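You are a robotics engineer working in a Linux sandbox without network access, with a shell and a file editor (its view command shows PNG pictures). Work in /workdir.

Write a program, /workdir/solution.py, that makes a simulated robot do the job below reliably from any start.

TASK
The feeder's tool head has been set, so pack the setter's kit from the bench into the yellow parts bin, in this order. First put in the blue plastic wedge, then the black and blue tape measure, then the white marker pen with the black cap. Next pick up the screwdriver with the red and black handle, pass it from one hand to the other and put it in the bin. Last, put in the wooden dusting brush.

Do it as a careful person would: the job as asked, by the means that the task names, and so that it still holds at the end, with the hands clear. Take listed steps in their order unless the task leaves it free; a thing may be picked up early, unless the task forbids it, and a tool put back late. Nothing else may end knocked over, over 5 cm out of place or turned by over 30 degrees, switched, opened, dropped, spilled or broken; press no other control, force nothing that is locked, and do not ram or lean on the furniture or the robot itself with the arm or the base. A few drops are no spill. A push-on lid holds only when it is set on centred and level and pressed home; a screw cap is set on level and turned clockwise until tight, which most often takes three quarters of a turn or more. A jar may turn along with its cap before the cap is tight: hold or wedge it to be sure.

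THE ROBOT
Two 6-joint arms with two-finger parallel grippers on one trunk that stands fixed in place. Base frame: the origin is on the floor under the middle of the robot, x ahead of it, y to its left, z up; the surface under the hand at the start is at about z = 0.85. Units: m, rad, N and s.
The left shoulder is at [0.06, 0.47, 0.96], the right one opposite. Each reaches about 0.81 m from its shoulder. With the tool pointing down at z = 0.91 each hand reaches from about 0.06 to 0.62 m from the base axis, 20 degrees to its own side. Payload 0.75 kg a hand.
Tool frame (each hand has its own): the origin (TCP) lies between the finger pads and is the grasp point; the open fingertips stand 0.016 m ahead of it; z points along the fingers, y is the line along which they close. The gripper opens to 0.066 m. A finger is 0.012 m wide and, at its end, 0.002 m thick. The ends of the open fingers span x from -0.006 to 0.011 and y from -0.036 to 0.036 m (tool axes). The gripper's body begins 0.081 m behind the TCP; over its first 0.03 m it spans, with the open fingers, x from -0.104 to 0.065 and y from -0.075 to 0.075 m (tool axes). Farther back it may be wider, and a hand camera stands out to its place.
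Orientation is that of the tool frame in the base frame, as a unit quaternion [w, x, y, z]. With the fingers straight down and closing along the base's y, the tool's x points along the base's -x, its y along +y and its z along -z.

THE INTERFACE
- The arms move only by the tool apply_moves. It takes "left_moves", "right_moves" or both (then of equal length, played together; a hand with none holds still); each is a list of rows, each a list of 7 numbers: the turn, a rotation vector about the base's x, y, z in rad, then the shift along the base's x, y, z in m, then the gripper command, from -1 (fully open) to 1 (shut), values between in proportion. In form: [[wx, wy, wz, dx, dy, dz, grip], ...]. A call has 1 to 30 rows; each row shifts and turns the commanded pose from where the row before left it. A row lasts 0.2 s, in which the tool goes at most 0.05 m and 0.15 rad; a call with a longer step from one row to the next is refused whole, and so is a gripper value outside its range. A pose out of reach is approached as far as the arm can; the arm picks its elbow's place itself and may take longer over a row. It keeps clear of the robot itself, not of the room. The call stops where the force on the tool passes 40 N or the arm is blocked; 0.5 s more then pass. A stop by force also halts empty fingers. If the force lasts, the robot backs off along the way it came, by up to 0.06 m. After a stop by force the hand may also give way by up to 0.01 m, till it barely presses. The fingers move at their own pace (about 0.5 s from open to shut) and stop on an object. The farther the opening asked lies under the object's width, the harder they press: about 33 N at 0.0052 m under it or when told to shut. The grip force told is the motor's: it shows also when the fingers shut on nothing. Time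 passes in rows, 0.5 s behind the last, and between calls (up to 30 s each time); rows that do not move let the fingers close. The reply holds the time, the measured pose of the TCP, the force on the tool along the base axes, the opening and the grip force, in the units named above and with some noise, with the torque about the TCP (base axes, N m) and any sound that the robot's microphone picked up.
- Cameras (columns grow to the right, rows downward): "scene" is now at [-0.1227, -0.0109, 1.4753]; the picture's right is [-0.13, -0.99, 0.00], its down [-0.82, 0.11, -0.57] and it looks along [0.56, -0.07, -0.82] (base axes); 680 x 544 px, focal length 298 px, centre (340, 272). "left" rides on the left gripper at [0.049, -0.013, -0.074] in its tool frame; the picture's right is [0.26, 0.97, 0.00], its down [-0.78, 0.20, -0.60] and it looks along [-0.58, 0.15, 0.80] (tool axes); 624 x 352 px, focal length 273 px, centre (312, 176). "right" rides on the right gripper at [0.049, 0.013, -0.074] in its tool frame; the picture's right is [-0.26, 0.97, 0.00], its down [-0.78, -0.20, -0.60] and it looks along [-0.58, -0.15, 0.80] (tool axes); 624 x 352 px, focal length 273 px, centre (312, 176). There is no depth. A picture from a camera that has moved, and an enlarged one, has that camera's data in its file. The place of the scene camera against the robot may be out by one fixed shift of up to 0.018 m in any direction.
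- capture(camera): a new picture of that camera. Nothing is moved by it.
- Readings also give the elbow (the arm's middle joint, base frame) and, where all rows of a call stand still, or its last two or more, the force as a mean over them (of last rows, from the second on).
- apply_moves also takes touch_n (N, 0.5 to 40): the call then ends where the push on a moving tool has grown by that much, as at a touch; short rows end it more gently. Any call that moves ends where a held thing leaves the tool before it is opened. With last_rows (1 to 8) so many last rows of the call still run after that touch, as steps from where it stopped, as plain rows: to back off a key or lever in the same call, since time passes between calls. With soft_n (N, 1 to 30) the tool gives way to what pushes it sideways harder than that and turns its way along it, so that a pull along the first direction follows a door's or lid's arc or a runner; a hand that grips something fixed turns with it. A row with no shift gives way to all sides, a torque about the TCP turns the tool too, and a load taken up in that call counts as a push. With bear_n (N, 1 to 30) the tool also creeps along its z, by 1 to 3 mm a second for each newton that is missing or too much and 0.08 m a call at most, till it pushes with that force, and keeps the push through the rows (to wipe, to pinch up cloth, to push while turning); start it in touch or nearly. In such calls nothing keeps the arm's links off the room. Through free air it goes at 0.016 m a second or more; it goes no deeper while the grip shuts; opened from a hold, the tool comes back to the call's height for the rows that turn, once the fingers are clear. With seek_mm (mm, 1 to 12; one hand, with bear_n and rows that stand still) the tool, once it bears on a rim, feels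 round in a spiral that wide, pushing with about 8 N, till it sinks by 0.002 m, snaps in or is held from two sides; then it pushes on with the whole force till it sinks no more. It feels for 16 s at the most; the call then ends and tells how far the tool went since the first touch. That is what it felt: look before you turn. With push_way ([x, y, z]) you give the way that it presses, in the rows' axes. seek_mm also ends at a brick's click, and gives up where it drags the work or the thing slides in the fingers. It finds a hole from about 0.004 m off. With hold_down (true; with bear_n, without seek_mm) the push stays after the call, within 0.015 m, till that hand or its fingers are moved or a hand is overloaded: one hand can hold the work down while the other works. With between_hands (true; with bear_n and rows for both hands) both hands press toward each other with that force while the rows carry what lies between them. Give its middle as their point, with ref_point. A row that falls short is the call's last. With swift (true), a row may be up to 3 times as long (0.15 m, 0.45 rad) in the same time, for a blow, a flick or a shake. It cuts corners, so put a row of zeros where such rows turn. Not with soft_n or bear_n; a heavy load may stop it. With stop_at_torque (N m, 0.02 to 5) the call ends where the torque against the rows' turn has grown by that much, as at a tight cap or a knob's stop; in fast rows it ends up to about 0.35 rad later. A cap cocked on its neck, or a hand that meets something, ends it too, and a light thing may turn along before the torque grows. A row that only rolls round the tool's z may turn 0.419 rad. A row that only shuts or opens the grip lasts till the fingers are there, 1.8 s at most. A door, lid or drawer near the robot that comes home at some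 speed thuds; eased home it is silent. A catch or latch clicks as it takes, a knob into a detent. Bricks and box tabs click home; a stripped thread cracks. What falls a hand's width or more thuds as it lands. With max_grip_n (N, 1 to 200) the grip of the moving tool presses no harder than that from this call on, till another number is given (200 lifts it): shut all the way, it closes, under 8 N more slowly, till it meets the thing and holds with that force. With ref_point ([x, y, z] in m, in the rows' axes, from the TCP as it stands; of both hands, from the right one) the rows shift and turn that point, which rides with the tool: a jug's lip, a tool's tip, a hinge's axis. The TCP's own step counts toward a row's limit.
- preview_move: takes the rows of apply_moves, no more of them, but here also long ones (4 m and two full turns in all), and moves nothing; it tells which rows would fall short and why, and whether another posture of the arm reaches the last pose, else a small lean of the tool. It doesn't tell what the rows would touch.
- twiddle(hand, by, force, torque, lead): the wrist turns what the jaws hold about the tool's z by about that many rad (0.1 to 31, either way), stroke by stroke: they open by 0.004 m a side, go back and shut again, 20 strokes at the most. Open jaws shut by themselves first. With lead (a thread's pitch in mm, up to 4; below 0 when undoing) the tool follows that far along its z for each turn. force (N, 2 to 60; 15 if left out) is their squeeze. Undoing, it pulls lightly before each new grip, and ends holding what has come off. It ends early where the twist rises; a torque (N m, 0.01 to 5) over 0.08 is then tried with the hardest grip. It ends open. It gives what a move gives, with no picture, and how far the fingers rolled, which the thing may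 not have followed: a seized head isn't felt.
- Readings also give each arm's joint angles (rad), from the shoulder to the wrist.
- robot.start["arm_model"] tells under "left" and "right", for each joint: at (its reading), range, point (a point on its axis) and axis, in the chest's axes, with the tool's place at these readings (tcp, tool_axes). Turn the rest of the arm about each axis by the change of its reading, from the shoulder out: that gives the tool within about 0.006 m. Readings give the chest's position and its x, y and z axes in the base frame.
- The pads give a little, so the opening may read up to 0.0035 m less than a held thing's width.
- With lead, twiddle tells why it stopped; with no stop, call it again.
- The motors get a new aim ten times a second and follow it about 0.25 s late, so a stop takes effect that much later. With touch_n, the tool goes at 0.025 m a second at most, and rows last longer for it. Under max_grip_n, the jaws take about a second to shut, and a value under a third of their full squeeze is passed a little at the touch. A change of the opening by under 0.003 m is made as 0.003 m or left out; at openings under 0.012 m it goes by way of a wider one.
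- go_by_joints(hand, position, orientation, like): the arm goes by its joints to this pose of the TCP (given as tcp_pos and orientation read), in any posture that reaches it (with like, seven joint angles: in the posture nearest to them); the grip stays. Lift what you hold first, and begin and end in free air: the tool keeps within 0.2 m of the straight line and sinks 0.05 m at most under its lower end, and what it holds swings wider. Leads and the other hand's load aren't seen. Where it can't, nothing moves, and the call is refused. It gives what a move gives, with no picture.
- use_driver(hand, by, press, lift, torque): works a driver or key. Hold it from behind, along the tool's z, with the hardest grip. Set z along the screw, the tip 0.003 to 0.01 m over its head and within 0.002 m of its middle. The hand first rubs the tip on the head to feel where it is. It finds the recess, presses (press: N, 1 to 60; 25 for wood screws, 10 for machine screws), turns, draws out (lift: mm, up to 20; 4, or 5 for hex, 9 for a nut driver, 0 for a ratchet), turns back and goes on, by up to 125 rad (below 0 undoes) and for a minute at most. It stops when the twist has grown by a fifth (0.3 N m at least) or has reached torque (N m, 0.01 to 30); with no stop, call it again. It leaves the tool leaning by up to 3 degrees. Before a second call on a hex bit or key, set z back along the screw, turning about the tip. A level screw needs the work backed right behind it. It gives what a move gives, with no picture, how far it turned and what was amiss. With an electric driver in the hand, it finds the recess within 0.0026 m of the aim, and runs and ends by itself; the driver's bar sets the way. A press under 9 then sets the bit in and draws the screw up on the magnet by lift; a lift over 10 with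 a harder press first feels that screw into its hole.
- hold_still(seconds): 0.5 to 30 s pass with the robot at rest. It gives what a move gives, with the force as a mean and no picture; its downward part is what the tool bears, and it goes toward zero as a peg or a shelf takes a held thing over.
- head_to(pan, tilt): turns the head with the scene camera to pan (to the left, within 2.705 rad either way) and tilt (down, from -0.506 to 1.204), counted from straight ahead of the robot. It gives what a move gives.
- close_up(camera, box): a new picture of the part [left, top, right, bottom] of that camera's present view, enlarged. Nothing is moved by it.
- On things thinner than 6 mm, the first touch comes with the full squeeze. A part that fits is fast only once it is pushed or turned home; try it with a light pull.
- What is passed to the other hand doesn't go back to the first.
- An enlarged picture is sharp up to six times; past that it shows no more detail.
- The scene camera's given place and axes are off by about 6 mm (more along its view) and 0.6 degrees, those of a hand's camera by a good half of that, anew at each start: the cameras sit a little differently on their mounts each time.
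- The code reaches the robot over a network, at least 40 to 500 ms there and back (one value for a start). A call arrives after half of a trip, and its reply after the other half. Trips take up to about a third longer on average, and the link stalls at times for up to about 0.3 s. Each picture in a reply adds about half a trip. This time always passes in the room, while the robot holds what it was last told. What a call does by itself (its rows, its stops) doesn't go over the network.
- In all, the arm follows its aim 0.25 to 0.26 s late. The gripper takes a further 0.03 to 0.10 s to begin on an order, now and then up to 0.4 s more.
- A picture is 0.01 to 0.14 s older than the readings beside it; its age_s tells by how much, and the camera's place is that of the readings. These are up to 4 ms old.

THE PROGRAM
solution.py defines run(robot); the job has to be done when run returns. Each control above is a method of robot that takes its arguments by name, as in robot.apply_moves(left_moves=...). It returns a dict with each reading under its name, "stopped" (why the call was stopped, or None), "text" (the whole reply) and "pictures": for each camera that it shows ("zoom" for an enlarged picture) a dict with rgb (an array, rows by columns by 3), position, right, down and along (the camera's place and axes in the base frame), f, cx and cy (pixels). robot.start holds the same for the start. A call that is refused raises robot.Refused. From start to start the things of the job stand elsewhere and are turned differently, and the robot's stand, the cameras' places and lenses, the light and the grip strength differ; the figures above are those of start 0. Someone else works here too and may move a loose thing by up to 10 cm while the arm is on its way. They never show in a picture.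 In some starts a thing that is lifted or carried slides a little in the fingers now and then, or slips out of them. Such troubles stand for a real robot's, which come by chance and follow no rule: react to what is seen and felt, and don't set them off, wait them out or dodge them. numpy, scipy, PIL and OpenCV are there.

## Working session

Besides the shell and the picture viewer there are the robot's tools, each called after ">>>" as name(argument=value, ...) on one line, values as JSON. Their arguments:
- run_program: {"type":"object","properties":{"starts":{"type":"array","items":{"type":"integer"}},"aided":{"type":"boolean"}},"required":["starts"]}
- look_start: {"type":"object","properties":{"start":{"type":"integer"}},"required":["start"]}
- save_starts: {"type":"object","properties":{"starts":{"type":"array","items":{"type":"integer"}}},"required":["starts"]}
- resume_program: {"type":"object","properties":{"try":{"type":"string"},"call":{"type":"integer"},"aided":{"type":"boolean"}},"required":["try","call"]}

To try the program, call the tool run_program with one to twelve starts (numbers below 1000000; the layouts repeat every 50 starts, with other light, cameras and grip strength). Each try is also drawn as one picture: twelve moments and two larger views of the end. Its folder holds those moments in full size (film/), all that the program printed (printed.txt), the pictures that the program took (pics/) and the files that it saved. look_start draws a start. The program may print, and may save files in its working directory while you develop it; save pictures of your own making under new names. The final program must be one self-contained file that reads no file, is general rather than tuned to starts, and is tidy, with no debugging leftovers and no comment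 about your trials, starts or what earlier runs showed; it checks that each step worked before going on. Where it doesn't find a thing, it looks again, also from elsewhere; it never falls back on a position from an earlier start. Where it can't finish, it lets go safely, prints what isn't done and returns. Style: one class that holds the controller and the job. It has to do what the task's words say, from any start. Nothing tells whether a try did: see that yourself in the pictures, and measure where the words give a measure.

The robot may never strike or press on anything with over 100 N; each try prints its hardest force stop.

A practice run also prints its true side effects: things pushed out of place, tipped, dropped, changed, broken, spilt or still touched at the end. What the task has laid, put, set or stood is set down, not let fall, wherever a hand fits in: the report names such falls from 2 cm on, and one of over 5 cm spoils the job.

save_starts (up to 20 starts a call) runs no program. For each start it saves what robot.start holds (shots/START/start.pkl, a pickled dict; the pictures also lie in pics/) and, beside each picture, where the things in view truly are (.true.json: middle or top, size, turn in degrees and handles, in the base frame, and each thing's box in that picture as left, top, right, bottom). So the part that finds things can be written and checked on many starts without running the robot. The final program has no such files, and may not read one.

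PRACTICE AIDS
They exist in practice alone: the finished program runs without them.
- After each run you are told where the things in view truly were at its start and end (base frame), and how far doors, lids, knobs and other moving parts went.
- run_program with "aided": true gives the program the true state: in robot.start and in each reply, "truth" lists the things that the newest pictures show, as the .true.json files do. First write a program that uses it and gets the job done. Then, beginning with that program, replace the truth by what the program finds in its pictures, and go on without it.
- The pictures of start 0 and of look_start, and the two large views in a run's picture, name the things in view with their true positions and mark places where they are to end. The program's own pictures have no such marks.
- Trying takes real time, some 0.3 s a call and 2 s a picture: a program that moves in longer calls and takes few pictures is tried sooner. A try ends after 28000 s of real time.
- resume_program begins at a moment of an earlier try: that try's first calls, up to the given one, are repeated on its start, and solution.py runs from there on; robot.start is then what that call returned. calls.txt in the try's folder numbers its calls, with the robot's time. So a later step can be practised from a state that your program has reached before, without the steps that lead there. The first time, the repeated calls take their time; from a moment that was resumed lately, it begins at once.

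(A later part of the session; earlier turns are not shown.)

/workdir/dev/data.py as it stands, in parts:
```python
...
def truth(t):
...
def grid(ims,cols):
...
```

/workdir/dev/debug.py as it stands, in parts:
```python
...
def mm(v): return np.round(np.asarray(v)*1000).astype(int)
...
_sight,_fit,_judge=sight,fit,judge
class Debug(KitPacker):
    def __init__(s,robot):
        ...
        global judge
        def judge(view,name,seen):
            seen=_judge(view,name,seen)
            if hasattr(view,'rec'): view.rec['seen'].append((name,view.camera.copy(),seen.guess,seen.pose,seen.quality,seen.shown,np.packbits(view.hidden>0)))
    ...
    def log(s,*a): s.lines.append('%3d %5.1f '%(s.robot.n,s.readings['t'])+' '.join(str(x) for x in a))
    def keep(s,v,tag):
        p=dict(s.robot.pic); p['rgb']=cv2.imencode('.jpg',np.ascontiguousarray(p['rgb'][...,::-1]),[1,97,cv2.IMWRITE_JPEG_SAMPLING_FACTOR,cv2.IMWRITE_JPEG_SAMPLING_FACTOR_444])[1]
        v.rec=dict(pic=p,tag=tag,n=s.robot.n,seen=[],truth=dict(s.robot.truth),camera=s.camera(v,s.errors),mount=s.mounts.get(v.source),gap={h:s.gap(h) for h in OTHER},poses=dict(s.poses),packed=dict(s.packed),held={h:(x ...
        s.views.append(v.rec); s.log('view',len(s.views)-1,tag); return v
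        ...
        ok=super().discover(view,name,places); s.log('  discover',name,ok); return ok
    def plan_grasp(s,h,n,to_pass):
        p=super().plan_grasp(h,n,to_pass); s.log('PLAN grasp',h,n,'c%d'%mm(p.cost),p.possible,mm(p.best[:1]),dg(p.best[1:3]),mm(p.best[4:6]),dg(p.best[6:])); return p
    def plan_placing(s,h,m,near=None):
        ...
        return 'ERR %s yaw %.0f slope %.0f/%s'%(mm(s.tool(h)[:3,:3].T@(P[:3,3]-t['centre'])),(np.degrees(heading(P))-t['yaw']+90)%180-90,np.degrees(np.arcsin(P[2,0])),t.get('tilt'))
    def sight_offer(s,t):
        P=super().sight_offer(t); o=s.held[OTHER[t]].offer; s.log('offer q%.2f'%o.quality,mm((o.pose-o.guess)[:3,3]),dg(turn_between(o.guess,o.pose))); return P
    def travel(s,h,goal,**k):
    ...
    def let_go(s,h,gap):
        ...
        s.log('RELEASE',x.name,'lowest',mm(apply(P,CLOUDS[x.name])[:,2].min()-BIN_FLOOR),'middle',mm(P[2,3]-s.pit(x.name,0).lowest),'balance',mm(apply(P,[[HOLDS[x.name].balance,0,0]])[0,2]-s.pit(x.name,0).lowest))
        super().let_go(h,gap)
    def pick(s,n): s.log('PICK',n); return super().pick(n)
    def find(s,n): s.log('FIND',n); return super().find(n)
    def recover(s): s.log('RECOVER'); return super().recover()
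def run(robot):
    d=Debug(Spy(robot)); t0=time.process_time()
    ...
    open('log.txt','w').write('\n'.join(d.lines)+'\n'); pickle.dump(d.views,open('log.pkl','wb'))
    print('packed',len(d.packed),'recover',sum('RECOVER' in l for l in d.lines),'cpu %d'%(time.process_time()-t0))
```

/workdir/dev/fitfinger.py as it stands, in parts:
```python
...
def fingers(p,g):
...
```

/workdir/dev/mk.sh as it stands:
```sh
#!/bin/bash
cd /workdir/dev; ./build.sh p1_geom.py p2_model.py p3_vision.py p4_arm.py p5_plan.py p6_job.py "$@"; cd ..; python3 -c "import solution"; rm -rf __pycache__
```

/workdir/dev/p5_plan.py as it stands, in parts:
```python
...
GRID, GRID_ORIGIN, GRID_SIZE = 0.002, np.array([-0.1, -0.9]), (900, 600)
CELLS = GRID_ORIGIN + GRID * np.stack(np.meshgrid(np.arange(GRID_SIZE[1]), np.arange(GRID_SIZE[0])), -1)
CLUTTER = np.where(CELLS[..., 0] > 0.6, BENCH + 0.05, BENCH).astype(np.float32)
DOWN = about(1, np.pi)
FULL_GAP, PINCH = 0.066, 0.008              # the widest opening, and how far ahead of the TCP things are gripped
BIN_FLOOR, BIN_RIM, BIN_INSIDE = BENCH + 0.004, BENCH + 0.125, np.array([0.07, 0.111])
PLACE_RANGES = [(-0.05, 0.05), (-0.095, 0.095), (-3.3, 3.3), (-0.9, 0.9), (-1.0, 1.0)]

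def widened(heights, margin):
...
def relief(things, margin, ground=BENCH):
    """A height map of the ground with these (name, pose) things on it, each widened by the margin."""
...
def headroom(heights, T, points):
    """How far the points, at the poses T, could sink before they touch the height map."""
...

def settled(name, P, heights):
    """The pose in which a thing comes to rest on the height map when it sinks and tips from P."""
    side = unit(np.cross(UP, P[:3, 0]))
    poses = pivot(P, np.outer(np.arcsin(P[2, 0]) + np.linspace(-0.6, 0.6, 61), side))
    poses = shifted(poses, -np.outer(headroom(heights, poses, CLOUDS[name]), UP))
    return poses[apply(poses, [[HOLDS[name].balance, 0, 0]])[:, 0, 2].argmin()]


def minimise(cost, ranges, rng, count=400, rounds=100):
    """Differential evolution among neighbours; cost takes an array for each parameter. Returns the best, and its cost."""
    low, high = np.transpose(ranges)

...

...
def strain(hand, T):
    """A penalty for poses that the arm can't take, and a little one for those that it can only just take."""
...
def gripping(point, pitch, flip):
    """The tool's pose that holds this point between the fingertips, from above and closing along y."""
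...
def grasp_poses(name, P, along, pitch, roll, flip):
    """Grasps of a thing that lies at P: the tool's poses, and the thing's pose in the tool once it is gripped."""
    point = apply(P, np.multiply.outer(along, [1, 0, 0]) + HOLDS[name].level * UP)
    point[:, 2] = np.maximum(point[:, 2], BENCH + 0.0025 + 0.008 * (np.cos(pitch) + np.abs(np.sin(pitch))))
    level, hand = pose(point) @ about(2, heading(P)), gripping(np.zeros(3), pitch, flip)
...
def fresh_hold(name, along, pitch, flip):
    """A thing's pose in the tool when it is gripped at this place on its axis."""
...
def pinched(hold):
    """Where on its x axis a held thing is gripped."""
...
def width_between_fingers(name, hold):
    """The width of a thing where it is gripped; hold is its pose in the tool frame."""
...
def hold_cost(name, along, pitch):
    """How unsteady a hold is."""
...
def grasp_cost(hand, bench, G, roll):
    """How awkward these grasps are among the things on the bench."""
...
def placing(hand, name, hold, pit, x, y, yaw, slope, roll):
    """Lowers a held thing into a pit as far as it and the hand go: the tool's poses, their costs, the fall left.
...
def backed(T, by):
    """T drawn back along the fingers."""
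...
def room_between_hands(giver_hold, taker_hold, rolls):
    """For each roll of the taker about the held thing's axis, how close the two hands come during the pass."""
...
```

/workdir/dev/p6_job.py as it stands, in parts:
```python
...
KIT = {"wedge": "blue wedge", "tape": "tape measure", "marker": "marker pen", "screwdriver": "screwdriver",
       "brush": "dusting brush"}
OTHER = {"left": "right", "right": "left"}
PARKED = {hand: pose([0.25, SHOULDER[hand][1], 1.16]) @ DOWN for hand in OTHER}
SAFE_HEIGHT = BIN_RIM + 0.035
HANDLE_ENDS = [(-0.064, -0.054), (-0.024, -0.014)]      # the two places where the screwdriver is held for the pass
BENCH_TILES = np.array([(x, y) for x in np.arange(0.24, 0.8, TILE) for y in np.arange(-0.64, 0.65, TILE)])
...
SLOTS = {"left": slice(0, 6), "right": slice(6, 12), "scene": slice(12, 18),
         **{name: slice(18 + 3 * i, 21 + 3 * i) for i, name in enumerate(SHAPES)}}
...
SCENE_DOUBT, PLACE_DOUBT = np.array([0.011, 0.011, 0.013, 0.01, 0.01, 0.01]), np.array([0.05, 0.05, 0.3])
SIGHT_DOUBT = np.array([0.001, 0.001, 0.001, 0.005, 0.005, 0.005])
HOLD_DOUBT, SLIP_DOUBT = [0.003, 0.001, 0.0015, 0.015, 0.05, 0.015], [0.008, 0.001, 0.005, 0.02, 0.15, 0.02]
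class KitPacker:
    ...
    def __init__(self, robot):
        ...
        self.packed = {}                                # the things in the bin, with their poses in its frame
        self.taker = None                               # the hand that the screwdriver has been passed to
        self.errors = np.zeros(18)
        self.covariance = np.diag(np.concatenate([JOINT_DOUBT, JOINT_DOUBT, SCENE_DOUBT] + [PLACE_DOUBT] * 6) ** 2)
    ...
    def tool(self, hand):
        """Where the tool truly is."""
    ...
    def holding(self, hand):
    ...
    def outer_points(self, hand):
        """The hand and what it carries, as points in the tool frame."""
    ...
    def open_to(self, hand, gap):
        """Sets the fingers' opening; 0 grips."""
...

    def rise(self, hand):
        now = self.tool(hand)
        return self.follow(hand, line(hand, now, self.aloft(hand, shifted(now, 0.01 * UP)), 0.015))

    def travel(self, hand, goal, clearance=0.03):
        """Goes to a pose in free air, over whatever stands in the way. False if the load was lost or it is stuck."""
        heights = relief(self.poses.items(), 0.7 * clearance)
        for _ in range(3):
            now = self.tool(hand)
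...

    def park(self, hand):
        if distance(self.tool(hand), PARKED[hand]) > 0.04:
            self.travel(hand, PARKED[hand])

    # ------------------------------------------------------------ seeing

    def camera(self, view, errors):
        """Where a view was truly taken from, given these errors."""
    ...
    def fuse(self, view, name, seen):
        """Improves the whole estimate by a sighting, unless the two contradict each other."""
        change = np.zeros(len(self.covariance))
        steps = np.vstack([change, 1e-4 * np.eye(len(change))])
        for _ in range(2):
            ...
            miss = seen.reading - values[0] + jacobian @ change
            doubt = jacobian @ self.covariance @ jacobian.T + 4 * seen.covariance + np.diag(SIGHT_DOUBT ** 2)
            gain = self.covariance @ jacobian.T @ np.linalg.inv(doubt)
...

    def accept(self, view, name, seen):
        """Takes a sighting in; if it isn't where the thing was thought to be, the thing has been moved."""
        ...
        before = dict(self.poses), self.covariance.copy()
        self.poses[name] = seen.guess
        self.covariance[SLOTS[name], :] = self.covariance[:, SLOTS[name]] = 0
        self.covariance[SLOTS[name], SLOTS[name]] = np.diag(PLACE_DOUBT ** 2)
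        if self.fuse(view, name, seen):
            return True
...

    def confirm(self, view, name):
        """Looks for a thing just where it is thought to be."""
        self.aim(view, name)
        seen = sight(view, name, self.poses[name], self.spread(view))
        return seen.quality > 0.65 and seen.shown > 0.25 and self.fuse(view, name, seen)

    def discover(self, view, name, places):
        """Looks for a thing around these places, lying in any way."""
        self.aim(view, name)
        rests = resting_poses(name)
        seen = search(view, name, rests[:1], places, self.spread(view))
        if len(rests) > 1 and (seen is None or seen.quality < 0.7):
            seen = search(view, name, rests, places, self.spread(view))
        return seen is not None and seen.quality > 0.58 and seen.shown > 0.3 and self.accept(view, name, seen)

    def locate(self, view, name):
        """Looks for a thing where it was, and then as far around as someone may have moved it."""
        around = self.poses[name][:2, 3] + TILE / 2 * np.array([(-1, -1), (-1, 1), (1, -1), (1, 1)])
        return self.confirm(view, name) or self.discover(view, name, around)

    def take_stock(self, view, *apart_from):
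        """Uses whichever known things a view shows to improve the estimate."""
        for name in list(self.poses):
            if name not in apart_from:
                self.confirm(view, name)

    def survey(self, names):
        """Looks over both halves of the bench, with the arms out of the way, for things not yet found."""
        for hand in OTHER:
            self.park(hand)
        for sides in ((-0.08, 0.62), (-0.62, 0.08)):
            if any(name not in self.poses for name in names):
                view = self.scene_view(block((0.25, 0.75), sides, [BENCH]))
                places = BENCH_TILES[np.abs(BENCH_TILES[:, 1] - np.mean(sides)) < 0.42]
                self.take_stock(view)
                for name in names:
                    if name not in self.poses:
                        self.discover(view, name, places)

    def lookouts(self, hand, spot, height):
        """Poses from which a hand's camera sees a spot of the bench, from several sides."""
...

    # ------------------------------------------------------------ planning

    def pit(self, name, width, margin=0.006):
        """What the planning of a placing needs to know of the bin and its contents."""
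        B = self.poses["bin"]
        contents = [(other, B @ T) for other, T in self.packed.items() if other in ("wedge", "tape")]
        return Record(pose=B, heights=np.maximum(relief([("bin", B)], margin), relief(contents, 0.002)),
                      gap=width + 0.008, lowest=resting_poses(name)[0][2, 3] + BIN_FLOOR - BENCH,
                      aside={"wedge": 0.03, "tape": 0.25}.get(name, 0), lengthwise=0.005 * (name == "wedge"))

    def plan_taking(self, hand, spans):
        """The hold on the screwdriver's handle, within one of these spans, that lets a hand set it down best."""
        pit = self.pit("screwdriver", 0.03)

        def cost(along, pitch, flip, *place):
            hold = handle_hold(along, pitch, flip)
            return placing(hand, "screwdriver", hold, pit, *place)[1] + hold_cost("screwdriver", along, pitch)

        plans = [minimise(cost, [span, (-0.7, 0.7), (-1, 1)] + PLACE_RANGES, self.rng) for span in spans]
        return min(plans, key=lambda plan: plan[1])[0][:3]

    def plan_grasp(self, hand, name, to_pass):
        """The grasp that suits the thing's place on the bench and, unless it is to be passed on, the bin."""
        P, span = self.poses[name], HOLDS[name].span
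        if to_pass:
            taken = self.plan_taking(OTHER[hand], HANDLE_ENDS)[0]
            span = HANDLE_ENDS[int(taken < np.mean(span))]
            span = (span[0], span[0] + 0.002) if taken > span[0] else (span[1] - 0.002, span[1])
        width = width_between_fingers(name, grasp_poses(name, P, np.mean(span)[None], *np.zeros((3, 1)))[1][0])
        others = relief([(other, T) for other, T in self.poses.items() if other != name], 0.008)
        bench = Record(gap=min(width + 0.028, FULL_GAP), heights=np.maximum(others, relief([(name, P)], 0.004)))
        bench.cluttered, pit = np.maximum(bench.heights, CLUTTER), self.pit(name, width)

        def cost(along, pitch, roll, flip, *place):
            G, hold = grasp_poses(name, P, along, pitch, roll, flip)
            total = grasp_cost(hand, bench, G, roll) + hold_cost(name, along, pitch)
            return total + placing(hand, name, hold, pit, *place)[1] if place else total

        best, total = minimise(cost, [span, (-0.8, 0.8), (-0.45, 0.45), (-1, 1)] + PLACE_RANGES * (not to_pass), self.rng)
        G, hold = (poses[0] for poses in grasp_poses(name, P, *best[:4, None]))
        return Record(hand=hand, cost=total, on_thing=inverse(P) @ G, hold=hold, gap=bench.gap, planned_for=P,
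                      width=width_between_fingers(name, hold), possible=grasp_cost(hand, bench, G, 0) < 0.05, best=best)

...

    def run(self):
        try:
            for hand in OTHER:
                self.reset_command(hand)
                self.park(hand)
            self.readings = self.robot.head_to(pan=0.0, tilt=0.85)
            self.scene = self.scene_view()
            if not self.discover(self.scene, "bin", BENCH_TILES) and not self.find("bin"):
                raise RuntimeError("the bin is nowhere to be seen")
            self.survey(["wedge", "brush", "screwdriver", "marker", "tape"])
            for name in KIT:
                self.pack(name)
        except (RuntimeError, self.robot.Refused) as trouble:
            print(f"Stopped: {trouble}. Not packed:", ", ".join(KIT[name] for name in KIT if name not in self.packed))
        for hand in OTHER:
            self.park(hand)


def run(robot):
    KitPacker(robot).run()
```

```bash
cd /workdir/dev; python3 - <<'EOF'
s=open('p5_plan.py').read()
old=s[s.index('def settled('):s.index('def minimise(')]
new='''def settled(name, P, heights):
    """The pose in which a thing comes to rest on the height map when it sinks and tips from P."""
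    rest = max(resting_poses(name), key=lambda rest: rest[2, :3] @ P[2, :3])
    poses = pivot(pose(P[:3, 3] * [1, 1, 0], heading(P) * UP) @ rest,
                  np.outer(np.linspace(-0.6, 0.6, 61), unit(np.cross(UP, P[:3, 0]))))
    poses = shifted(poses, -np.outer(headroom(heights, poses, CLOUDS[name]), UP))
    return poses[apply(poses, [[HOLDS[name].balance, 0, 0]])[:, 0, 2].argmin()]


'''
s=s.replace(old,new)
s=s.replace("point = apply(P, np.multiply.outer(along, [1, 0, 0]) + HOLDS[name].level * UP)\n","point = apply(P, np.multiply.outer(along, [1, 0, 0])) + HOLDS[name].level * P[2, 2] * UP\n")
s=s.replace("PLACE_RANGES = [","BIN_MOUTH = block((-0.0716, 0.0716), (-0.1139, 0.1139), [0.0618])\nPLACE_RANGES = [")
open('p5_plan.py','w').write(s)

s=open('p6_job.py').read()
def swap(start,end,new):
    global s
    i=s.index(start); j=s.index(end,i) if end else len(s)
    s=s[:i]+new+s[j:]

s=s.replace("HANDLE_ENDS = [","EASY_FALL, SAFE_FALL = 0.036, 0.044                     # how far the middle of a thing may sink when it is let go\nHANDLE_ENDS = [")
s=s.replace("""        self.taker = None                               # the hand that the screwdriver has been passed to
""","""        self.felt = []                                  # places in the bin where a load met something unseen
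        self.taker = None                               # the hand that the screwdriver has been passed to
        self.regrasps = dict.fromkeys(KIT, 2)           # how often a thing may still be set down for a better hold
""")
swap("    def rise(self, hand):","    def travel(",'''    def rise(self, hand):
        now = self.tool(hand)
        self.follow(hand, line(hand, now, self.aloft(hand, shifted(now, 0.01 * UP)), 0.015))

    def draw_back(self, hand, by):
        self.follow(hand, line(hand, self.tool(hand), backed(self.tool(hand), by), 0.01))

''')
swap("    def park(self, hand):","    # ------------------------------------------------------------ seeing",'''    def park(self, hand):
        """Takes a hand out of the way; with a load it stays well over the bench."""
        goal = self.aloft(hand, shifted(PARKED[hand], [0.13, 0, -0.1])) if self.held[hand] else PARKED[hand]
        if distance(self.tool(hand), goal) > 0.04:
            self.travel(hand, goal)

''')
s=s.replace("doubt = jacobian @ self.covariance @ jacobian.T + 4 * seen.covariance + np.diag(SIGHT_DOUBT ** 2)","doubt = jacobian @ self.covariance @ jacobian.T + noise")
s=s.replace("""        change = np.zeros(len(self.covariance))
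        steps =""","""        noise = (16 if view.source == "scene" else 4) * seen.covariance + np.diag(SIGHT_DOUBT ** 2)
        change = np.zeros(len(self.covariance))
        steps =""")
swap("    def confirm(self, view, name):","    # ------------------------------------------------------------ planning",'''    def confirm(self, view, name):
        """Looks for a thing just where it is thought to be."""
        self.aim(view, name)
        seen = sight(view, name, self.poses[name], self.spread(view))
        if seen.quality < 0.65 or seen.shown < 0.25:
            return False
        return self.accept(view, name, seen) if seen.shown > 0.55 else self.fuse(view, name, seen)

    def discover(self, view, name, places):
        """Looks for a thing around these places, lying in any way."""
        self.aim(view, name)
        rests = resting_poses(name)
        seen = search(view, name, rests[:1], places, self.spread(view))
        if len(rests) > 1 and (seen is None or seen.quality < 0.7):
            seen = search(view, name, rests, places, self.spread(view))
        return seen is not None and seen.quality > 0.58 and seen.shown > 0.55 and self.accept(view, name, seen)

    def locate(self, name, *views):
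        """Looks for a thing where it was, and then as far around as someone may have moved it."""
        around = self.poses[name][:2, 3] + TILE / 2 * np.array([(-1, -1), (-1, 1), (1, -1), (1, 1)])
        return (any([self.confirm(view, name) for view in views])
                or any(self.discover(view, name, around) for view in views))

    def take_stock(self, view, *apart_from):
        """Uses whichever known things a view shows to improve the estimate."""
        for name in list(self.poses):
            if name not in apart_from:
                self.confirm(view, name)

    def survey(self, *names):
        """Looks over both halves of the bench with the arms out of the way. True if these things are found."""
        for hand in OTHER:
            self.park(hand)
        for sides in ((-0.08, 0.62), (-0.62, 0.08)):
            view = self.scene_view(block((0.25, 0.75), sides, [BENCH]))
            places = BENCH_TILES[np.abs(BENCH_TILES[:, 1] - np.mean(sides)) < 0.42]
            for name in list(self.poses):
                if sides[0] < self.poses[name][1, 3] < sides[1]:
                    self.locate(name, view)
            for name in names:
                if name not in self.poses:
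                    self.discover(view, name, places)
        return all(name in self.poses for name in names)

    def lookouts(self, hand, spot):
        """Poses from which a hand's camera looks down on a spot of the bench, well apart and the best first."""
        toward = np.arctan2(*(SHOULDER[hand][:2] - spot)[::-1])
        lean, yaw = (grid.ravel() for grid in np.meshgrid(np.arange(0, 0.9, 0.04), np.arange(-np.pi, np.pi, 0.2)))
        rays = pose([*spot, BENCH]) @ about(2, toward) @ about(1, lean) @ about(2, yaw) @ DOWN @ pose(-0.34 * UP)
        poses = rays @ inverse(self.mounts[hand] @ about(0, 0.22))
        costs = strain(hand, poses) + 0.02 * lean + 0.02 * np.maximum(0.3 - joint_room(hand, poses), 0)
        costs += np.maximum(SAFE_HEIGHT - apply(poses, hand_cloud(FULL_GAP))[..., 2].min(-1), 0)
        while costs.min() < 0.03:
            best = costs.argmin()
            costs[np.cos(yaw - yaw[best]) > 0.6] = np.inf
            yield poses[best]

    def find(self, name):
        """Looks for a thing everywhere: with the scene camera, then from above with the hands' cameras."""
        self.survey(name)
        spots = np.array([(x, y) for y in (0.12, -0.12, 0.36, -0.36, 0.58, -0.58) for x in (0.6, 0.36)])
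        if "bin" in self.poses:
            spots = spots[np.argsort(np.linalg.norm(spots - self.poses["bin"][:2, 3] - [0.12, 0], axis=1))]
        for spot in spots:
            if name in self.poses:
                return
            hand = "left" if spot[1] > 0 else "right"
            self.park(OTHER[hand])
            for T in itertools.islice(self.lookouts(hand, spot), 1):
                self.travel(hand, T)
                view = self.hand_view(hand)
                self.take_stock(view)
                self.discover(view, name, BENCH_TILES[np.linalg.norm(BENCH_TILES - spot, axis=1) < 0.3])
        if name not in self.poses:
            raise RuntimeError(f"the {KIT.get(name, name)} is nowhere to be seen")

    def bin_close_up(self):
        """The scene camera's picture of the bin and of where it may have been moved to."""
        return self.scene_view(self.poses["bin"][:3, 3] + block((-0.17, 0.17), (-0.2, 0.2), [0]))

    def view_bin(self, hand, count):
        """Views of the bin from above with an empty hand, which also tell that arm's errors."""
        self.park(OTHER[hand])
        self.open_to(hand, FULL_GAP)
        views = []
        for T in itertools.islice(self.lookouts(hand, self.poses["bin"][:2, 3]), count):
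            self.travel(hand, T)
            views.append(self.hand_view(hand))
            if self.locate("bin", views[-1]):
                self.practised.add(hand)
            self.take_stock(views[-1], "bin")
        return views

    def bin_floor(self, names):
        """The height map of the bin's floor with these of its contents, without the walls."""
        return relief([(name, self.poses["bin"] @ self.packed[name]) for name in names], 0.002, BIN_FLOOR)

    def inspect(self, hand, name):
        """Looks into the bin from above and from the head, and notes how a thing lies in it. False if it isn't seen."""
        views = self.view_bin(hand, 2)
        self.park(hand)
        views.append(self.bin_close_up())
        self.locate("bin", views[-1])
        B, sightings = self.poses["bin"], []
        rests = [shifted(rest, 0.01 * UP) for rest in resting_poses(name)]
        for view in views:
            view.camera, view.hidden = self.camera(view, self.errors), np.ones_like(view.blind)
            paint(view.hidden, project(view, apply(B, BIN_MOUTH)), 0)
            view.hidden |= view.blind
            sightings.append(search(view, name, rests, [B[:2, 3]], [0.012, 0.012, 0.01, 0.15, 0.15, 0.12], strict=False))
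        best = max(filter(None, sightings), key=lambda seen: seen.quality * seen.shown, default=None)
        if best is None or best.quality < 0.5 or best.shown < 0.4:
            return False
        self.packed[name] = inverse(B) @ settled(name, best.pose, self.bin_floor(set(self.packed) - {name}))
        return True

    def check_hold(self, hand):
        """Tells whether a hand still has its load, and measures how that now sits between the fingers."""
        if not self.holding(hand):
            return False
        held, view = self.held[hand], self.hand_view(hand)
        view.hidden, held.view = view.blind, view

        def fitted(guess, spread):
            return judge(view, held.name, fit(view, SHAPES[held.name], guess, spread, (30, 20, 14, 9, 7, 6), np.eye(4)))

        best = fitted(held.gripped, HOLD_DOUBT)
        for slide, swing in ((0, 0), (0.015, 0), (-0.015, 0), (0, 0.25), (0, -0.25), (0, 0.6), (0, -0.6)):
            if best.quality < 0.8:
                seen = fitted(pose([slide, 0, 0], [0, swing, 0]) @ held.gripped, SLIP_DOUBT)
                if seen.quality > max(best.quality + 0.12, 0.5):
                    best, held.gripped = seen, seen.pose
        if best.quality > 0.4:
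            held.hold = best.pose
        held.seen = best
        return True

''')
swap("    def pit(self, name, width, margin=0.006):","    def run(self):",'''    def pit(self, name, width, margin=0.006):
        """What the planning of a placing needs to know of the bin and its contents."""
        B = self.poses["bin"]
        contents = [(other, B @ T) for other, T in [*self.packed.items(), *self.felt]]
        return Record(pose=B, heights=np.maximum(relief([("bin", B)], margin), relief(contents, 0.002)),
                      inside=BIN_INSIDE - 0.003, gap=width + 0.008,
                      lowest=resting_poses(name)[0][2, 3] + BIN_FLOOR - BENCH,
                      aside={"wedge": 0.03, "tape": 0.25}.get(name, 0), lengthwise=0.005 * (name == "wedge"))

    def plan_hold(self, hand, name, spans):
        """The hold, within one of these spans, with which a hand would best set a thing down in the bin."""
        pit = self.pit(name, width_between_fingers(name, fresh_hold(name, np.mean(spans), 0, 0)))

        def cost(along, pitch, flip, *place):
            return placing(hand, name, fresh_hold(name, along, pitch, flip), pit, *place)[1] + hold_cost(name, along, pitch)

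        plans = [minimise(cost, [span, (-0.7, 0.7), (-1, 1)] + PLACE_RANGES, self.rng) for span in spans]
        best, total = min(plans, key=lambda plan: plan[1])
        return Record(hand=hand, cost=total, hold=fresh_hold(name, *best[:3]))

    def plan_grasp(self, hand, name):
        """The grasp that suits the thing's place on the bench and its way from there into the bin."""
        P, span, onward = self.poses[name], HOLDS[name].span, 0.0
        to_pass = name == "screwdriver" and hand != self.taker
        if to_pass:
            taking = self.plan_hold(OTHER[hand], name, HANDLE_ENDS)
            end = HANDLE_ENDS[0][0] if pinched(taking.hold) > np.mean(span) else HANDLE_ENDS[1][1]
            span, onward = (end - 0.001, end + 0.001), taking.cost
        width = width_between_fingers(name, grasp_poses(name, P, np.mean(span)[None], *np.zeros((3, 1)))[1][0])
        others = relief([(other, T) for other, T in self.poses.items() if other != name], 0.008)
        bench = Record(gap=min(width + 0.028, FULL_GAP), heights=np.maximum(others, relief([(name, P)], 0.004)))
        bench.cluttered, pit = np.maximum(bench.heights, CLUTTER), self.pit(name, width)

        def cost(along, pitch, roll, flip, *place):
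            G, hold = grasp_poses(name, P, along, pitch, roll, flip)
            total = grasp_cost(hand, bench, G, roll) + hold_cost(name, along, pitch)
            return total + np.minimum(placing(hand, name, hold, pit, *place)[1], 0.09 + 0.01 * place[3] ** 2) if place else total

        best, total = minimise(cost, [span, (-0.8, 0.8), (-0.45, 0.45), (-1, 1)] + PLACE_RANGES * (not to_pass), self.rng)
        G, hold = (poses[0] for poses in grasp_poses(name, P, *best[:4, None]))
        return Record(hand=hand, cost=total + onward, onward=onward, on_thing=inverse(P) @ G, hold=hold, gap=bench.gap,
                      width=width_between_fingers(name, hold), possible=grasp_cost(hand, bench, G, 0) < 0.05,
                      planned_for={key: self.poses[key] for key in (name, "bin")}, best=best)

    def plan_placing(self, hand, margin, near=None):
        """The tool's pose for setting its load down in the bin; near is an earlier plan to stay close to."""
        held = self.held[hand]
        pit = self.pit(held.name, self.gap(hand) + 0.002, margin)
        ranges = PLACE_RANGES if near is None else near.best[:, None] + np.outer([0.012, 0.012, 0.15, 0.2, 0.15], [-1, 1])
        best, cost = minimise(lambda *place: placing(hand, held.name, held.hold, pit, *place)[1], ranges, self.rng,
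                              rounds=60 if near is None else 25)
        goal, _, fall = placing(hand, held.name, held.hold, pit, *best[:, None])
        return Record(best=best, cost=cost, goal=goal[0], fall=fall[0], pit=pit)

    def plan_setting_down(self, hand, taker):
        """The tool's pose for laying its load on a bare part of the bench where the taker can pick it up, or None."""
        held = self.held[hand]
        cells = np.dstack([CELLS, np.full(GRID_SIZE, BENCH)])
        bare = np.max([sample(view.colours["white"], project(view, cells)) for view in (self.scene, self.scene_view())], 0)
        bare = cv2.medianBlur((bare > 0.5).astype(np.uint8), 5) & (CELLS[..., 0] < 0.5)
        heights = np.maximum(widened(np.where(bare, BENCH, BENCH + 0.02).astype(np.float32), 0.015),
                             relief(self.poses.items(), 0.025))
        bench = Record(pose=np.eye(4), heights=heights, cluttered=np.maximum(heights, CLUTTER), inside=np.ones(2),
                       gap=FULL_GAP, lowest=resting_poses(held.name)[0][2, 3], aside=0, lengthwise=0)

        def cost(pitch, flip, x, y, yaw, slope, roll):
            G = pose(np.stack([x, y, 0 * x + BENCH + 0.012], -1)) @ about(2, yaw) @ gripping(np.zeros(3), pitch, flip)
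            return (placing(hand, held.name, held.hold, bench, x, y, yaw, slope, roll)[1] + 0.1 * np.maximum(0.34 - x, 0)
                    + 0.3 * grasp_cost(taker, bench, G, 0) + 0.01 * pitch ** 2 + 0.02 * roll ** 2 + 0.005 * np.abs(y))

        ranges = [(-0.6, 0.6), (-1, 1), (0.26, 0.48), (-0.45, 0.45), (-3.3, 3.3), (-0.3, 0.3), (-0.3, 0.3)]
        best, total = minimise(cost, ranges, self.rng)
        return placing(hand, held.name, held.hold, bench, *best[2:, None])[0][0] if total < 0.04 else None

    def plan_pass(self, giver):
        """Where the hands meet: the giver's pose, and the taker's pose on the screwdriver."""
        taker, hold = OTHER[giver], self.held[giver].hold
        gripped, here = pinched(hold), self.tool(giver)[:3, 3]
        spans = [(low, high) for low, high in ((-0.08, gripped - 0.038), (gripped + 0.038, -0.01)) if low < high]
        new_hold = self.plan_hold(taker, "screwdriver", spans).hold
        rolls = np.radians(np.arange(0, 361, 10))
        room = room_between_hands(hold, new_hold, rolls)
        heights = np.maximum(relief(self.poses.items(), 0.03), CLUTTER)

        def meeting(x, y, z, yaw, slope, roll, between):
            S = pose(np.stack([x, y, z], -1)) @ about(2, yaw) @ about(1, slope) @ pose([0.05, 0, 0]) @ about(0, roll)
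            return {giver: S @ inverse(hold), taker: S @ about(0, between) @ inverse(new_hold)}

        def cost(x, y, z, yaw, slope, roll, between):
            poses = meeting(x, y, z, yaw, slope, roll, between)
            total = 3 * np.maximum(0.018 - np.interp(between, rolls, room), 0) + 0.02 * slope ** 2
            total += 0.1 * (z - BENCH) + 0.25 * np.maximum(0.36 - x, 0)
            total += 3 * np.maximum(0.04 - headroom(heights, poses[giver] @ hold, CLOUDS["screwdriver"]), 0)
            for hand, T in poses.items():
                total += strain(hand, T) + strain(hand, backed(T, 0.12)) + 0.02 * np.maximum(0.3 - joint_room(hand, T), 0)
                total += 3 * np.maximum(0.035 - headroom(heights, T, hand_cloud(FULL_GAP)), 0)
                total += 0.1 * np.maximum(0.4 + T[..., 1, 2] * np.sign(SHOULDER[hand][1]), 0)
                total += 0.3 * np.maximum(0.35 + T[..., 2, 2], 0)
            way = here + np.multiply.outer([0.4, 0.6, 0.8, 1, 1, 1], np.stack([x, y, z], -1) - here)
            over_bin = (BIN_INSIDE + 0.05 - np.abs(apply(inverse(self.poses["bin"]), way)[..., :2])).min(-1)
            return total + 0.06 * np.maximum(over_bin, 0).sum(0)

        ranges = [(0.28, 0.58), (-0.35, 0.35), (0.92, 1.15), (-3.2, 3.2), (-0.5, 0.5), (-3.2, 3.2), (0, 2 * np.pi)]
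        best, total = minimise(cost, ranges, self.rng)
        poses = meeting(*best)
        return Record(giver=poses[giver], on_thing=inverse(poses[giver] @ hold) @ poses[taker], cost=total, best=best)

    def choose_grasp(self, name):
        """The best grasp of either hand."""
        spans = {hand: np.linalg.norm(self.poses[name][:3, 3] - SHOULDER[hand]) for hand in OTHER}
        plans = []
        for hand in sorted(OTHER, key=lambda hand: (name == "screwdriver" and hand != self.taker, spans[hand])):
            if spans[hand] < 0.78 and not any(plan.cost < EASY_FALL for plan in plans):
                plans += [plan for plan in [self.plan_grasp(hand, name)] if plan.possible]
                if plans and name == "screwdriver" and self.taker:
                    break
        if not plans:
            raise RuntimeError(f"neither hand can get at the {KIT[name]}")
        return min(plans, key=lambda plan: plan.cost)

    # ------------------------------------------------------------ handling

    def take_up(self, hand, name, hold):
        """Notes a hand's load: how it was gripped, and how it was last seen to sit."""
        self.held[hand] = Record(name=name, gripped=hold, hold=hold)

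    def approach(self, name, plan):
        """Comes down over a thing with two looks at it. False if it or the bin isn't where the plan needs it."""
        hand = plan.hand
        top = apply(self.poses[name], CLOUDS[name])[:, 2].max()
        for aside, height in ((0.03, 0.1), (0.005, 0.04)):
            G = self.poses[name] @ plan.on_thing
            T, ahead = G, np.array([-aside, 0, top + height - G[2, 3]])
            for _ in range(3):
                T = within_reach(hand, shifted(T, G[:3, 3] - apply(T, [ahead])[0]))
            room = headroom(relief(self.poses.items(), 0.012), T, hand_cloud(FULL_GAP))
            self.travel(hand, within_reach(hand, shifted(T, max(0.015 - room, 0) * UP)), clearance=height / 4)
            if height > 0.05:
                self.locate("bin", self.bin_close_up())
            view = self.hand_view(hand)
            self.take_stock(view, name)
            if not self.locate(name, view):
                del self.poses[name]
                return False
            if any(distance(self.poses[key], P) > 0.02 or angle_between(self.poses[key], P) > 0.2
                   for key, P in plan.planned_for.items()):
                return False
        return True

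    def pick(self, name):
        """Picks a thing up from the bench. Returns the hand that has it, or None."""
        if name not in self.poses:
            self.find(name)
        plan = self.choose_grasp(name)
        hand = plan.hand
        self.park(OTHER[hand])
        if hand not in self.practised:
            self.view_bin(hand, 3)
        self.open_to(hand, FULL_GAP)
        if not self.approach(name, plan):
            return None
        G = self.poses[name] @ plan.on_thing
        self.open_to(hand, plan.gap)
        self.follow(hand, [within_reach(hand, shifted(G, (self.tool(hand) - G)[2, 3] * UP), FULL_REACH)])
        if self.ease_to(hand, G) < 0.008:
            missed = (inverse(G) @ self.tool(hand))[:3, 3] * [1, 0, 1]
            self.open_to(hand, 0)
            if abs(self.gap(hand) - plan.width) < 0.009:
                self.take_up(hand, name, shifted(plan.hold, -missed))
                del self.poses[name]
                self.follow(hand, line(hand, self.tool(hand), within_reach(hand, shifted(G, 0.06 * UP)), 0.015))
                return hand if self.check_hold(hand) else None
            self.open_to(hand, plan.gap)
        self.rise(hand)
        self.survey()
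        return None

    def set_down(self, hand, taker):
        """Lays a hand's load on the bench, within the taker's reach. False if there is no place for it."""
        held, goal = self.held[hand], self.plan_setting_down(hand, taker)
        if goal is None:
            return False
        if self.travel(hand, within_reach(hand, shifted(goal, 0.05 * UP))) and self.check_hold(hand):
            lowest = apply(goal, self.outer_points(hand))[:, 2].min()
            self.ease_to(hand, within_reach(hand, shifted(goal, (BENCH + 0.001 - lowest) * UP), FULL_REACH))
            if self.holding(hand):
                self.poses[held.name] = settled(held.name, self.let_go(hand, self.gap(hand) + 0.02), relief([], 0))
                self.forget_place(held.name)
        return True

    def regrasp(self, hand, cost):
        """Lays a load down again if it would go into the bin clearly better with a fresh hold. True if it did."""
        name = self.held[hand].name
        if self.regrasps[name] == 0:
            return False
        hands = [hand] if name == "screwdriver" else OTHER
        best = min((self.plan_hold(taker, name, [HOLDS[name].span]) for taker in hands), key=lambda plan: plan.cost)
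        if best.cost > cost - 0.008:
            return False
        self.regrasps[name] -= 1
        return self.set_down(hand, OTHER[hand] if name == "screwdriver" and not self.taker else best.hand)

    def pass_on(self, giver):
        """Passes the screwdriver to the other hand. Returns that hand, or None."""
        taker, held = OTHER[giver], self.held[giver]
        self.park(taker)
        if taker not in self.practised:
            self.view_bin(taker, 3)
            self.park(taker)
        self.open_to(taker, FULL_GAP)
        for _ in range(4):
            plan, planned_hold, B = self.plan_pass(giver), held.hold, self.poses["bin"]
            if not self.travel(giver, plan.giver):
                return None
            self.settle(giver, plan.giver, 0.005)
            self.locate("bin", self.bin_close_up())
            if not self.check_hold(giver):
                return None
            if (distance(held.hold, planned_hold) > 0.012 or angle_between(held.hold, planned_hold) > 0.2
                    or distance(self.poses["bin"], B) > 0.02):
                continue
            if self.reach_for_offer(taker, plan.on_thing):
                self.take_up(taker, held.name, inverse(plan.on_thing))
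                self.held[giver], self.taker = None, taker
                self.open_to(giver, FULL_GAP)
                self.draw_back(giver, 0.12)
                self.park(giver)
                return taker if self.check_hold(taker) else None
            self.open_to(taker, FULL_GAP)
            self.draw_back(taker, 0.1)
            self.park(taker)
            if not self.holding(giver):
                return None
        raise RuntimeError("the screwdriver can't be passed to the other hand")

    def reach_for_offer(self, taker, on_thing):
        """Grips what the other hand holds out, after a close look at it. True if the fingers have it."""
        giver = OTHER[taker]
        held = self.held[giver]
        offered = self.tool(giver) @ held.hold
        self.travel(taker, backed(offered @ on_thing, 0.12))
        self.follow(taker, [backed(offered @ on_thing, 0.05)])
        self.settle(taker, backed(offered @ on_thing, 0.05))
        view = self.hand_view(taker)
        view.camera, view.hidden = self.camera(view, self.errors), view.blind
        for _, points in finger_shape(self.gap(giver), whole=True):
            paint(view.hidden, project(view, apply(self.tool(giver), before_lens(view, self.tool(giver), points))))
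        seen = held.offer = sight(view, held.name, offered, [0.005, 0.005, 0.005, 0.03, 0.03, 0.03])
        goal = (seen.pose if seen.quality > 0.4 else offered) @ on_thing
        self.settle(taker, backed(goal, 0.04))
        if not self.holding(giver) or self.ease_to(taker, goal) > 0.008:
            return False
        self.open_to(taker, 0)
        return 0.02 < self.gap(taker) < 0.04

    def put_in(self, hand):
        """Sets a hand's load down in the bin. False if the load was lost, or laid on the bench for a better hold."""
        held, self.felt = self.held[hand], []
        for attempt in range(7):
            margin = 0.006 + 0.0005 * attempt
            plan = self.plan_placing(hand, margin)
            if (plan.fall > EASY_FALL or plan.cost > 0.08) and self.regrasp(hand, plan.cost):
                return False
            if plan.cost > 0.15:
                break
            if not self.travel(hand, self.aloft(hand, plan.goal)) or not self.check_hold(hand):
                return False
            if not self.locate("bin", self.bin_close_up(), held.view):
                self.park(hand)
                if not self.locate("bin", self.bin_close_up()):
                    self.survey()
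                continue
            final = self.plan_placing(hand, margin, near=plan)
            over = self.aloft(hand, final.goal)
            if final.cost > plan.cost + 0.012 or distance(over, self.tool(hand)) > 0.05:
                continue
            self.follow(hand, [over])
            self.settle(hand, over)
            short = self.ease_to(hand, final.goal)
            if short > 0.004:
                self.follow(hand, [shifted(self.tool(hand), 0.001 * UP)])
            if not self.check_hold(hand):
                return False
            self.locate("bin", self.bin_close_up())
            P, in_bin = self.tool(hand) @ held.hold, inverse(self.poses["bin"])
            within = np.all(np.abs(apply(in_bin @ P, CLOUDS[held.name])[:, :2]) < BIN_INSIDE + 0.012)
            allowed = max(SAFE_FALL, final.fall + 0.006) + 0.01 * max(attempt - 2, 0)
            if within and P[2, 3] - final.pit.lowest < allowed:
                floor = self.bin_floor(self.packed)
                self.packed[held.name] = in_bin @ settled(held.name, self.let_go(hand, final.pit.gap), floor)
                return True
            if within and short > 0.004:
                self.felt.append((held.name, in_bin @ shifted(P, -np.ptp(CLOUDS[held.name][:, 2]) * UP)))
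            self.rise(hand)
            if not self.check_hold(hand):
                return False
        raise RuntimeError(f"the {KIT[held.name]} doesn't go into the bin")

    def let_go(self, hand, gap):
        """Opens the fingers just so far and draws the hand away. Returns the pose in which the load was let go."""
        P = self.tool(hand) @ self.held[hand].hold
        self.open_to(hand, gap)
        self.held[hand] = None
        self.draw_back(hand, 0.03)
        self.rise(hand)
        return P

    def pack(self, name):
        """Gets one thing into the bin, starting over from wherever it is after a step that failed."""
        for _ in range(12):
            hand = next((hand for hand in OTHER if self.held[hand]), None) or self.pick(name)
            if hand and name == "screwdriver" and hand != self.taker:
                hand = self.pass_on(hand)
            if hand and self.put_in(hand):
                if self.inspect(hand, name) or not self.survey(name):
                    return
                del self.packed[name]
            for hand in OTHER:
                if self.held[hand] and not self.holding(hand):
                    self.held[hand] = None
                    self.open_to(hand, FULL_GAP)
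                    if not self.survey(name) and self.inspect(hand, name):
                        print(f"The {KIT[name]} slipped out of the fingers into the bin.")
                        return
        raise RuntimeError(f"the {KIT[name]} keeps getting away")

''')
s=s.replace('''        self.poses[name] = seen.guess
        self.covariance[SLOTS[name], :] = self.covariance[:, SLOTS[name]] = 0
        self.covariance[SLOTS[name], SLOTS[name]] = np.diag(PLACE_DOUBT ** 2)
''','''        self.poses[name] = seen.guess
        self.forget_place(name)
''')
s=s.replace('''    def accept(self, view, name, seen):''','''    def forget_place(self, name):
        """Makes a thing's place as uncertain as before it was first seen."""
        self.covariance[SLOTS[name], :] = self.covariance[:, SLOTS[name]] = 0
        self.covariance[SLOTS[name], SLOTS[name]] = np.diag(PLACE_DOUBT ** 2)

    def accept(self, view, name, seen):''')
swap("    def run(self):","def run(robot):",'''    def run(self):
        try:
            for hand in OTHER:
                self.reset_command(hand)
                self.park(hand)
            self.readings = self.robot.head_to(pan=0.0, tilt=0.85)
            self.scene = self.scene_view()
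            if not self.discover(self.scene, "bin", BENCH_TILES):
                self.find("bin")
            self.survey("wedge", "brush", "screwdriver", "marker", "tape")
            for name in KIT:
                self.pack(name)
        except (RuntimeError, self.robot.Refused) as trouble:
            print(f"Stopped: {trouble}. Not packed:", ", ".join(KIT[name] for name in KIT if name not in self.packed))
            for hand in OTHER:
                if self.holding(hand):
                    self.set_down(hand, hand)
        for hand in OTHER:
            self.park(hand)


''')
open('p6_job.py','w').write(s)

s=open('debug.py').read()
s=s.replace("def judge(view,name,seen):\n            seen=_judge(view,name,seen)","def judge(view,name,seen,strict=False):\n            seen=_judge(view,name,seen,strict)")
s=s.replace("""    def plan_grasp(s,h,n,to_pass):
        p=super().plan_grasp(h,n,to_pass);""","""    def plan_hold(s,h,n,spans):
        p=super().plan_hold(h,n,spans); s.log('PLAN hold',h,n,'c%d'%mm(p.cost),'at',mm(pinched(p.hold))); return p
    def plan_setting_down(s,h,t):
        T=super().plan_setting_down(h,t); s.log('PLAN SETDOWN',h,t,None if T is None else T[:3,3]); return T
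    def inspect(s,h,n):
        b=s.packed.get(n); ok=super().inspect(h,n); t=s.robot.truth.get(n); B=s.poses['bin']
        def e(T): P=B@T; return '%s %.0f sl%.0f'%(mm(P[:3,3]-t['centre']),(np.degrees(heading(P))-t['yaw']+90)%180-90,np.degrees(np.arcsin(P[2,0])))
        s.log('INSPECT',n,ok,*(['before',e(b) if b is not None else '','after',e(s.packed[n]) if n in s.packed else '','true',t['centre'],t.get('tilt')] if t else [])); return ok
    def plan_grasp(s,h,n):
        p=super().plan_grasp(h,n);""")
s=s.replace("""    def sight_offer(s,t):
        P=super().sight_offer(t);""","""    def reach_for_offer(s,t,on):
        P=super().reach_for_offer(t,on);""")
s=s.replace("        super().let_go(h,gap)\n","        return super().let_go(h,gap)\n")
s=s.replace("    def recover(s): s.log('RECOVER'); return super().recover()\n","    def survey(s,*n): s.log('SURVEY',*n); return super().survey(*n)\n")
s=s.replace("print('packed',len(d.packed),'recover',sum('RECOVER' in l for l in d.lines),'cpu %d'%(time.process_time()-t0))","print('packed',len(d.packed),*['%s %d'%(k.lower(),sum(k in l for l in d.lines)) for k in ('PICK','LOST','SETDOWN','stop:')],'cpu %d'%(time.process_time()-t0))")
s=s.replace("poses=dict(s.poses),","errors=s.errors.copy(),source=v.source,joints=getattr(v,'joints',None),given=getattr(v,'given',None),poses=dict(s.poses),")
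open('debug.py','w').write(s)
EOF
./mk.sh debug.py; python3 -m pyflakes ../solution.py 2>/dev/null | head; cat t_plan.py | head -30
```

```text
from common import *
from p5_plan import *
import p5_plan,time,sys,json,glob
def layout(s):
    T={}
    for f in glob.glob(f'/workdir/shots/{s}/**/*.true.json',recursive=True): T.update(truth(json.load(open(f))))
    return {n:true_pose(n,t) for n,t in T.items()}
if __name__=='__main__':
    for s in range(20):
        W=layout(s); B=W['bin']; o=[]
        for h in('left','right'):
            v=B[:2,3]-SHOULDER[h][:2]; o.append('%s r%d in-bin dir %4d'%(h[0],np.linalg.norm(v)*1e3,(np.degrees(np.arctan2(v[1],v[0])-heading(B))+180)%360-180))
        print(s,B[:2,3],*o,{n[:3]:tuple(np.round(P[:2,3],2).tolist()) for n,P in W.items() if n in('screwdriver','wedge')})
```

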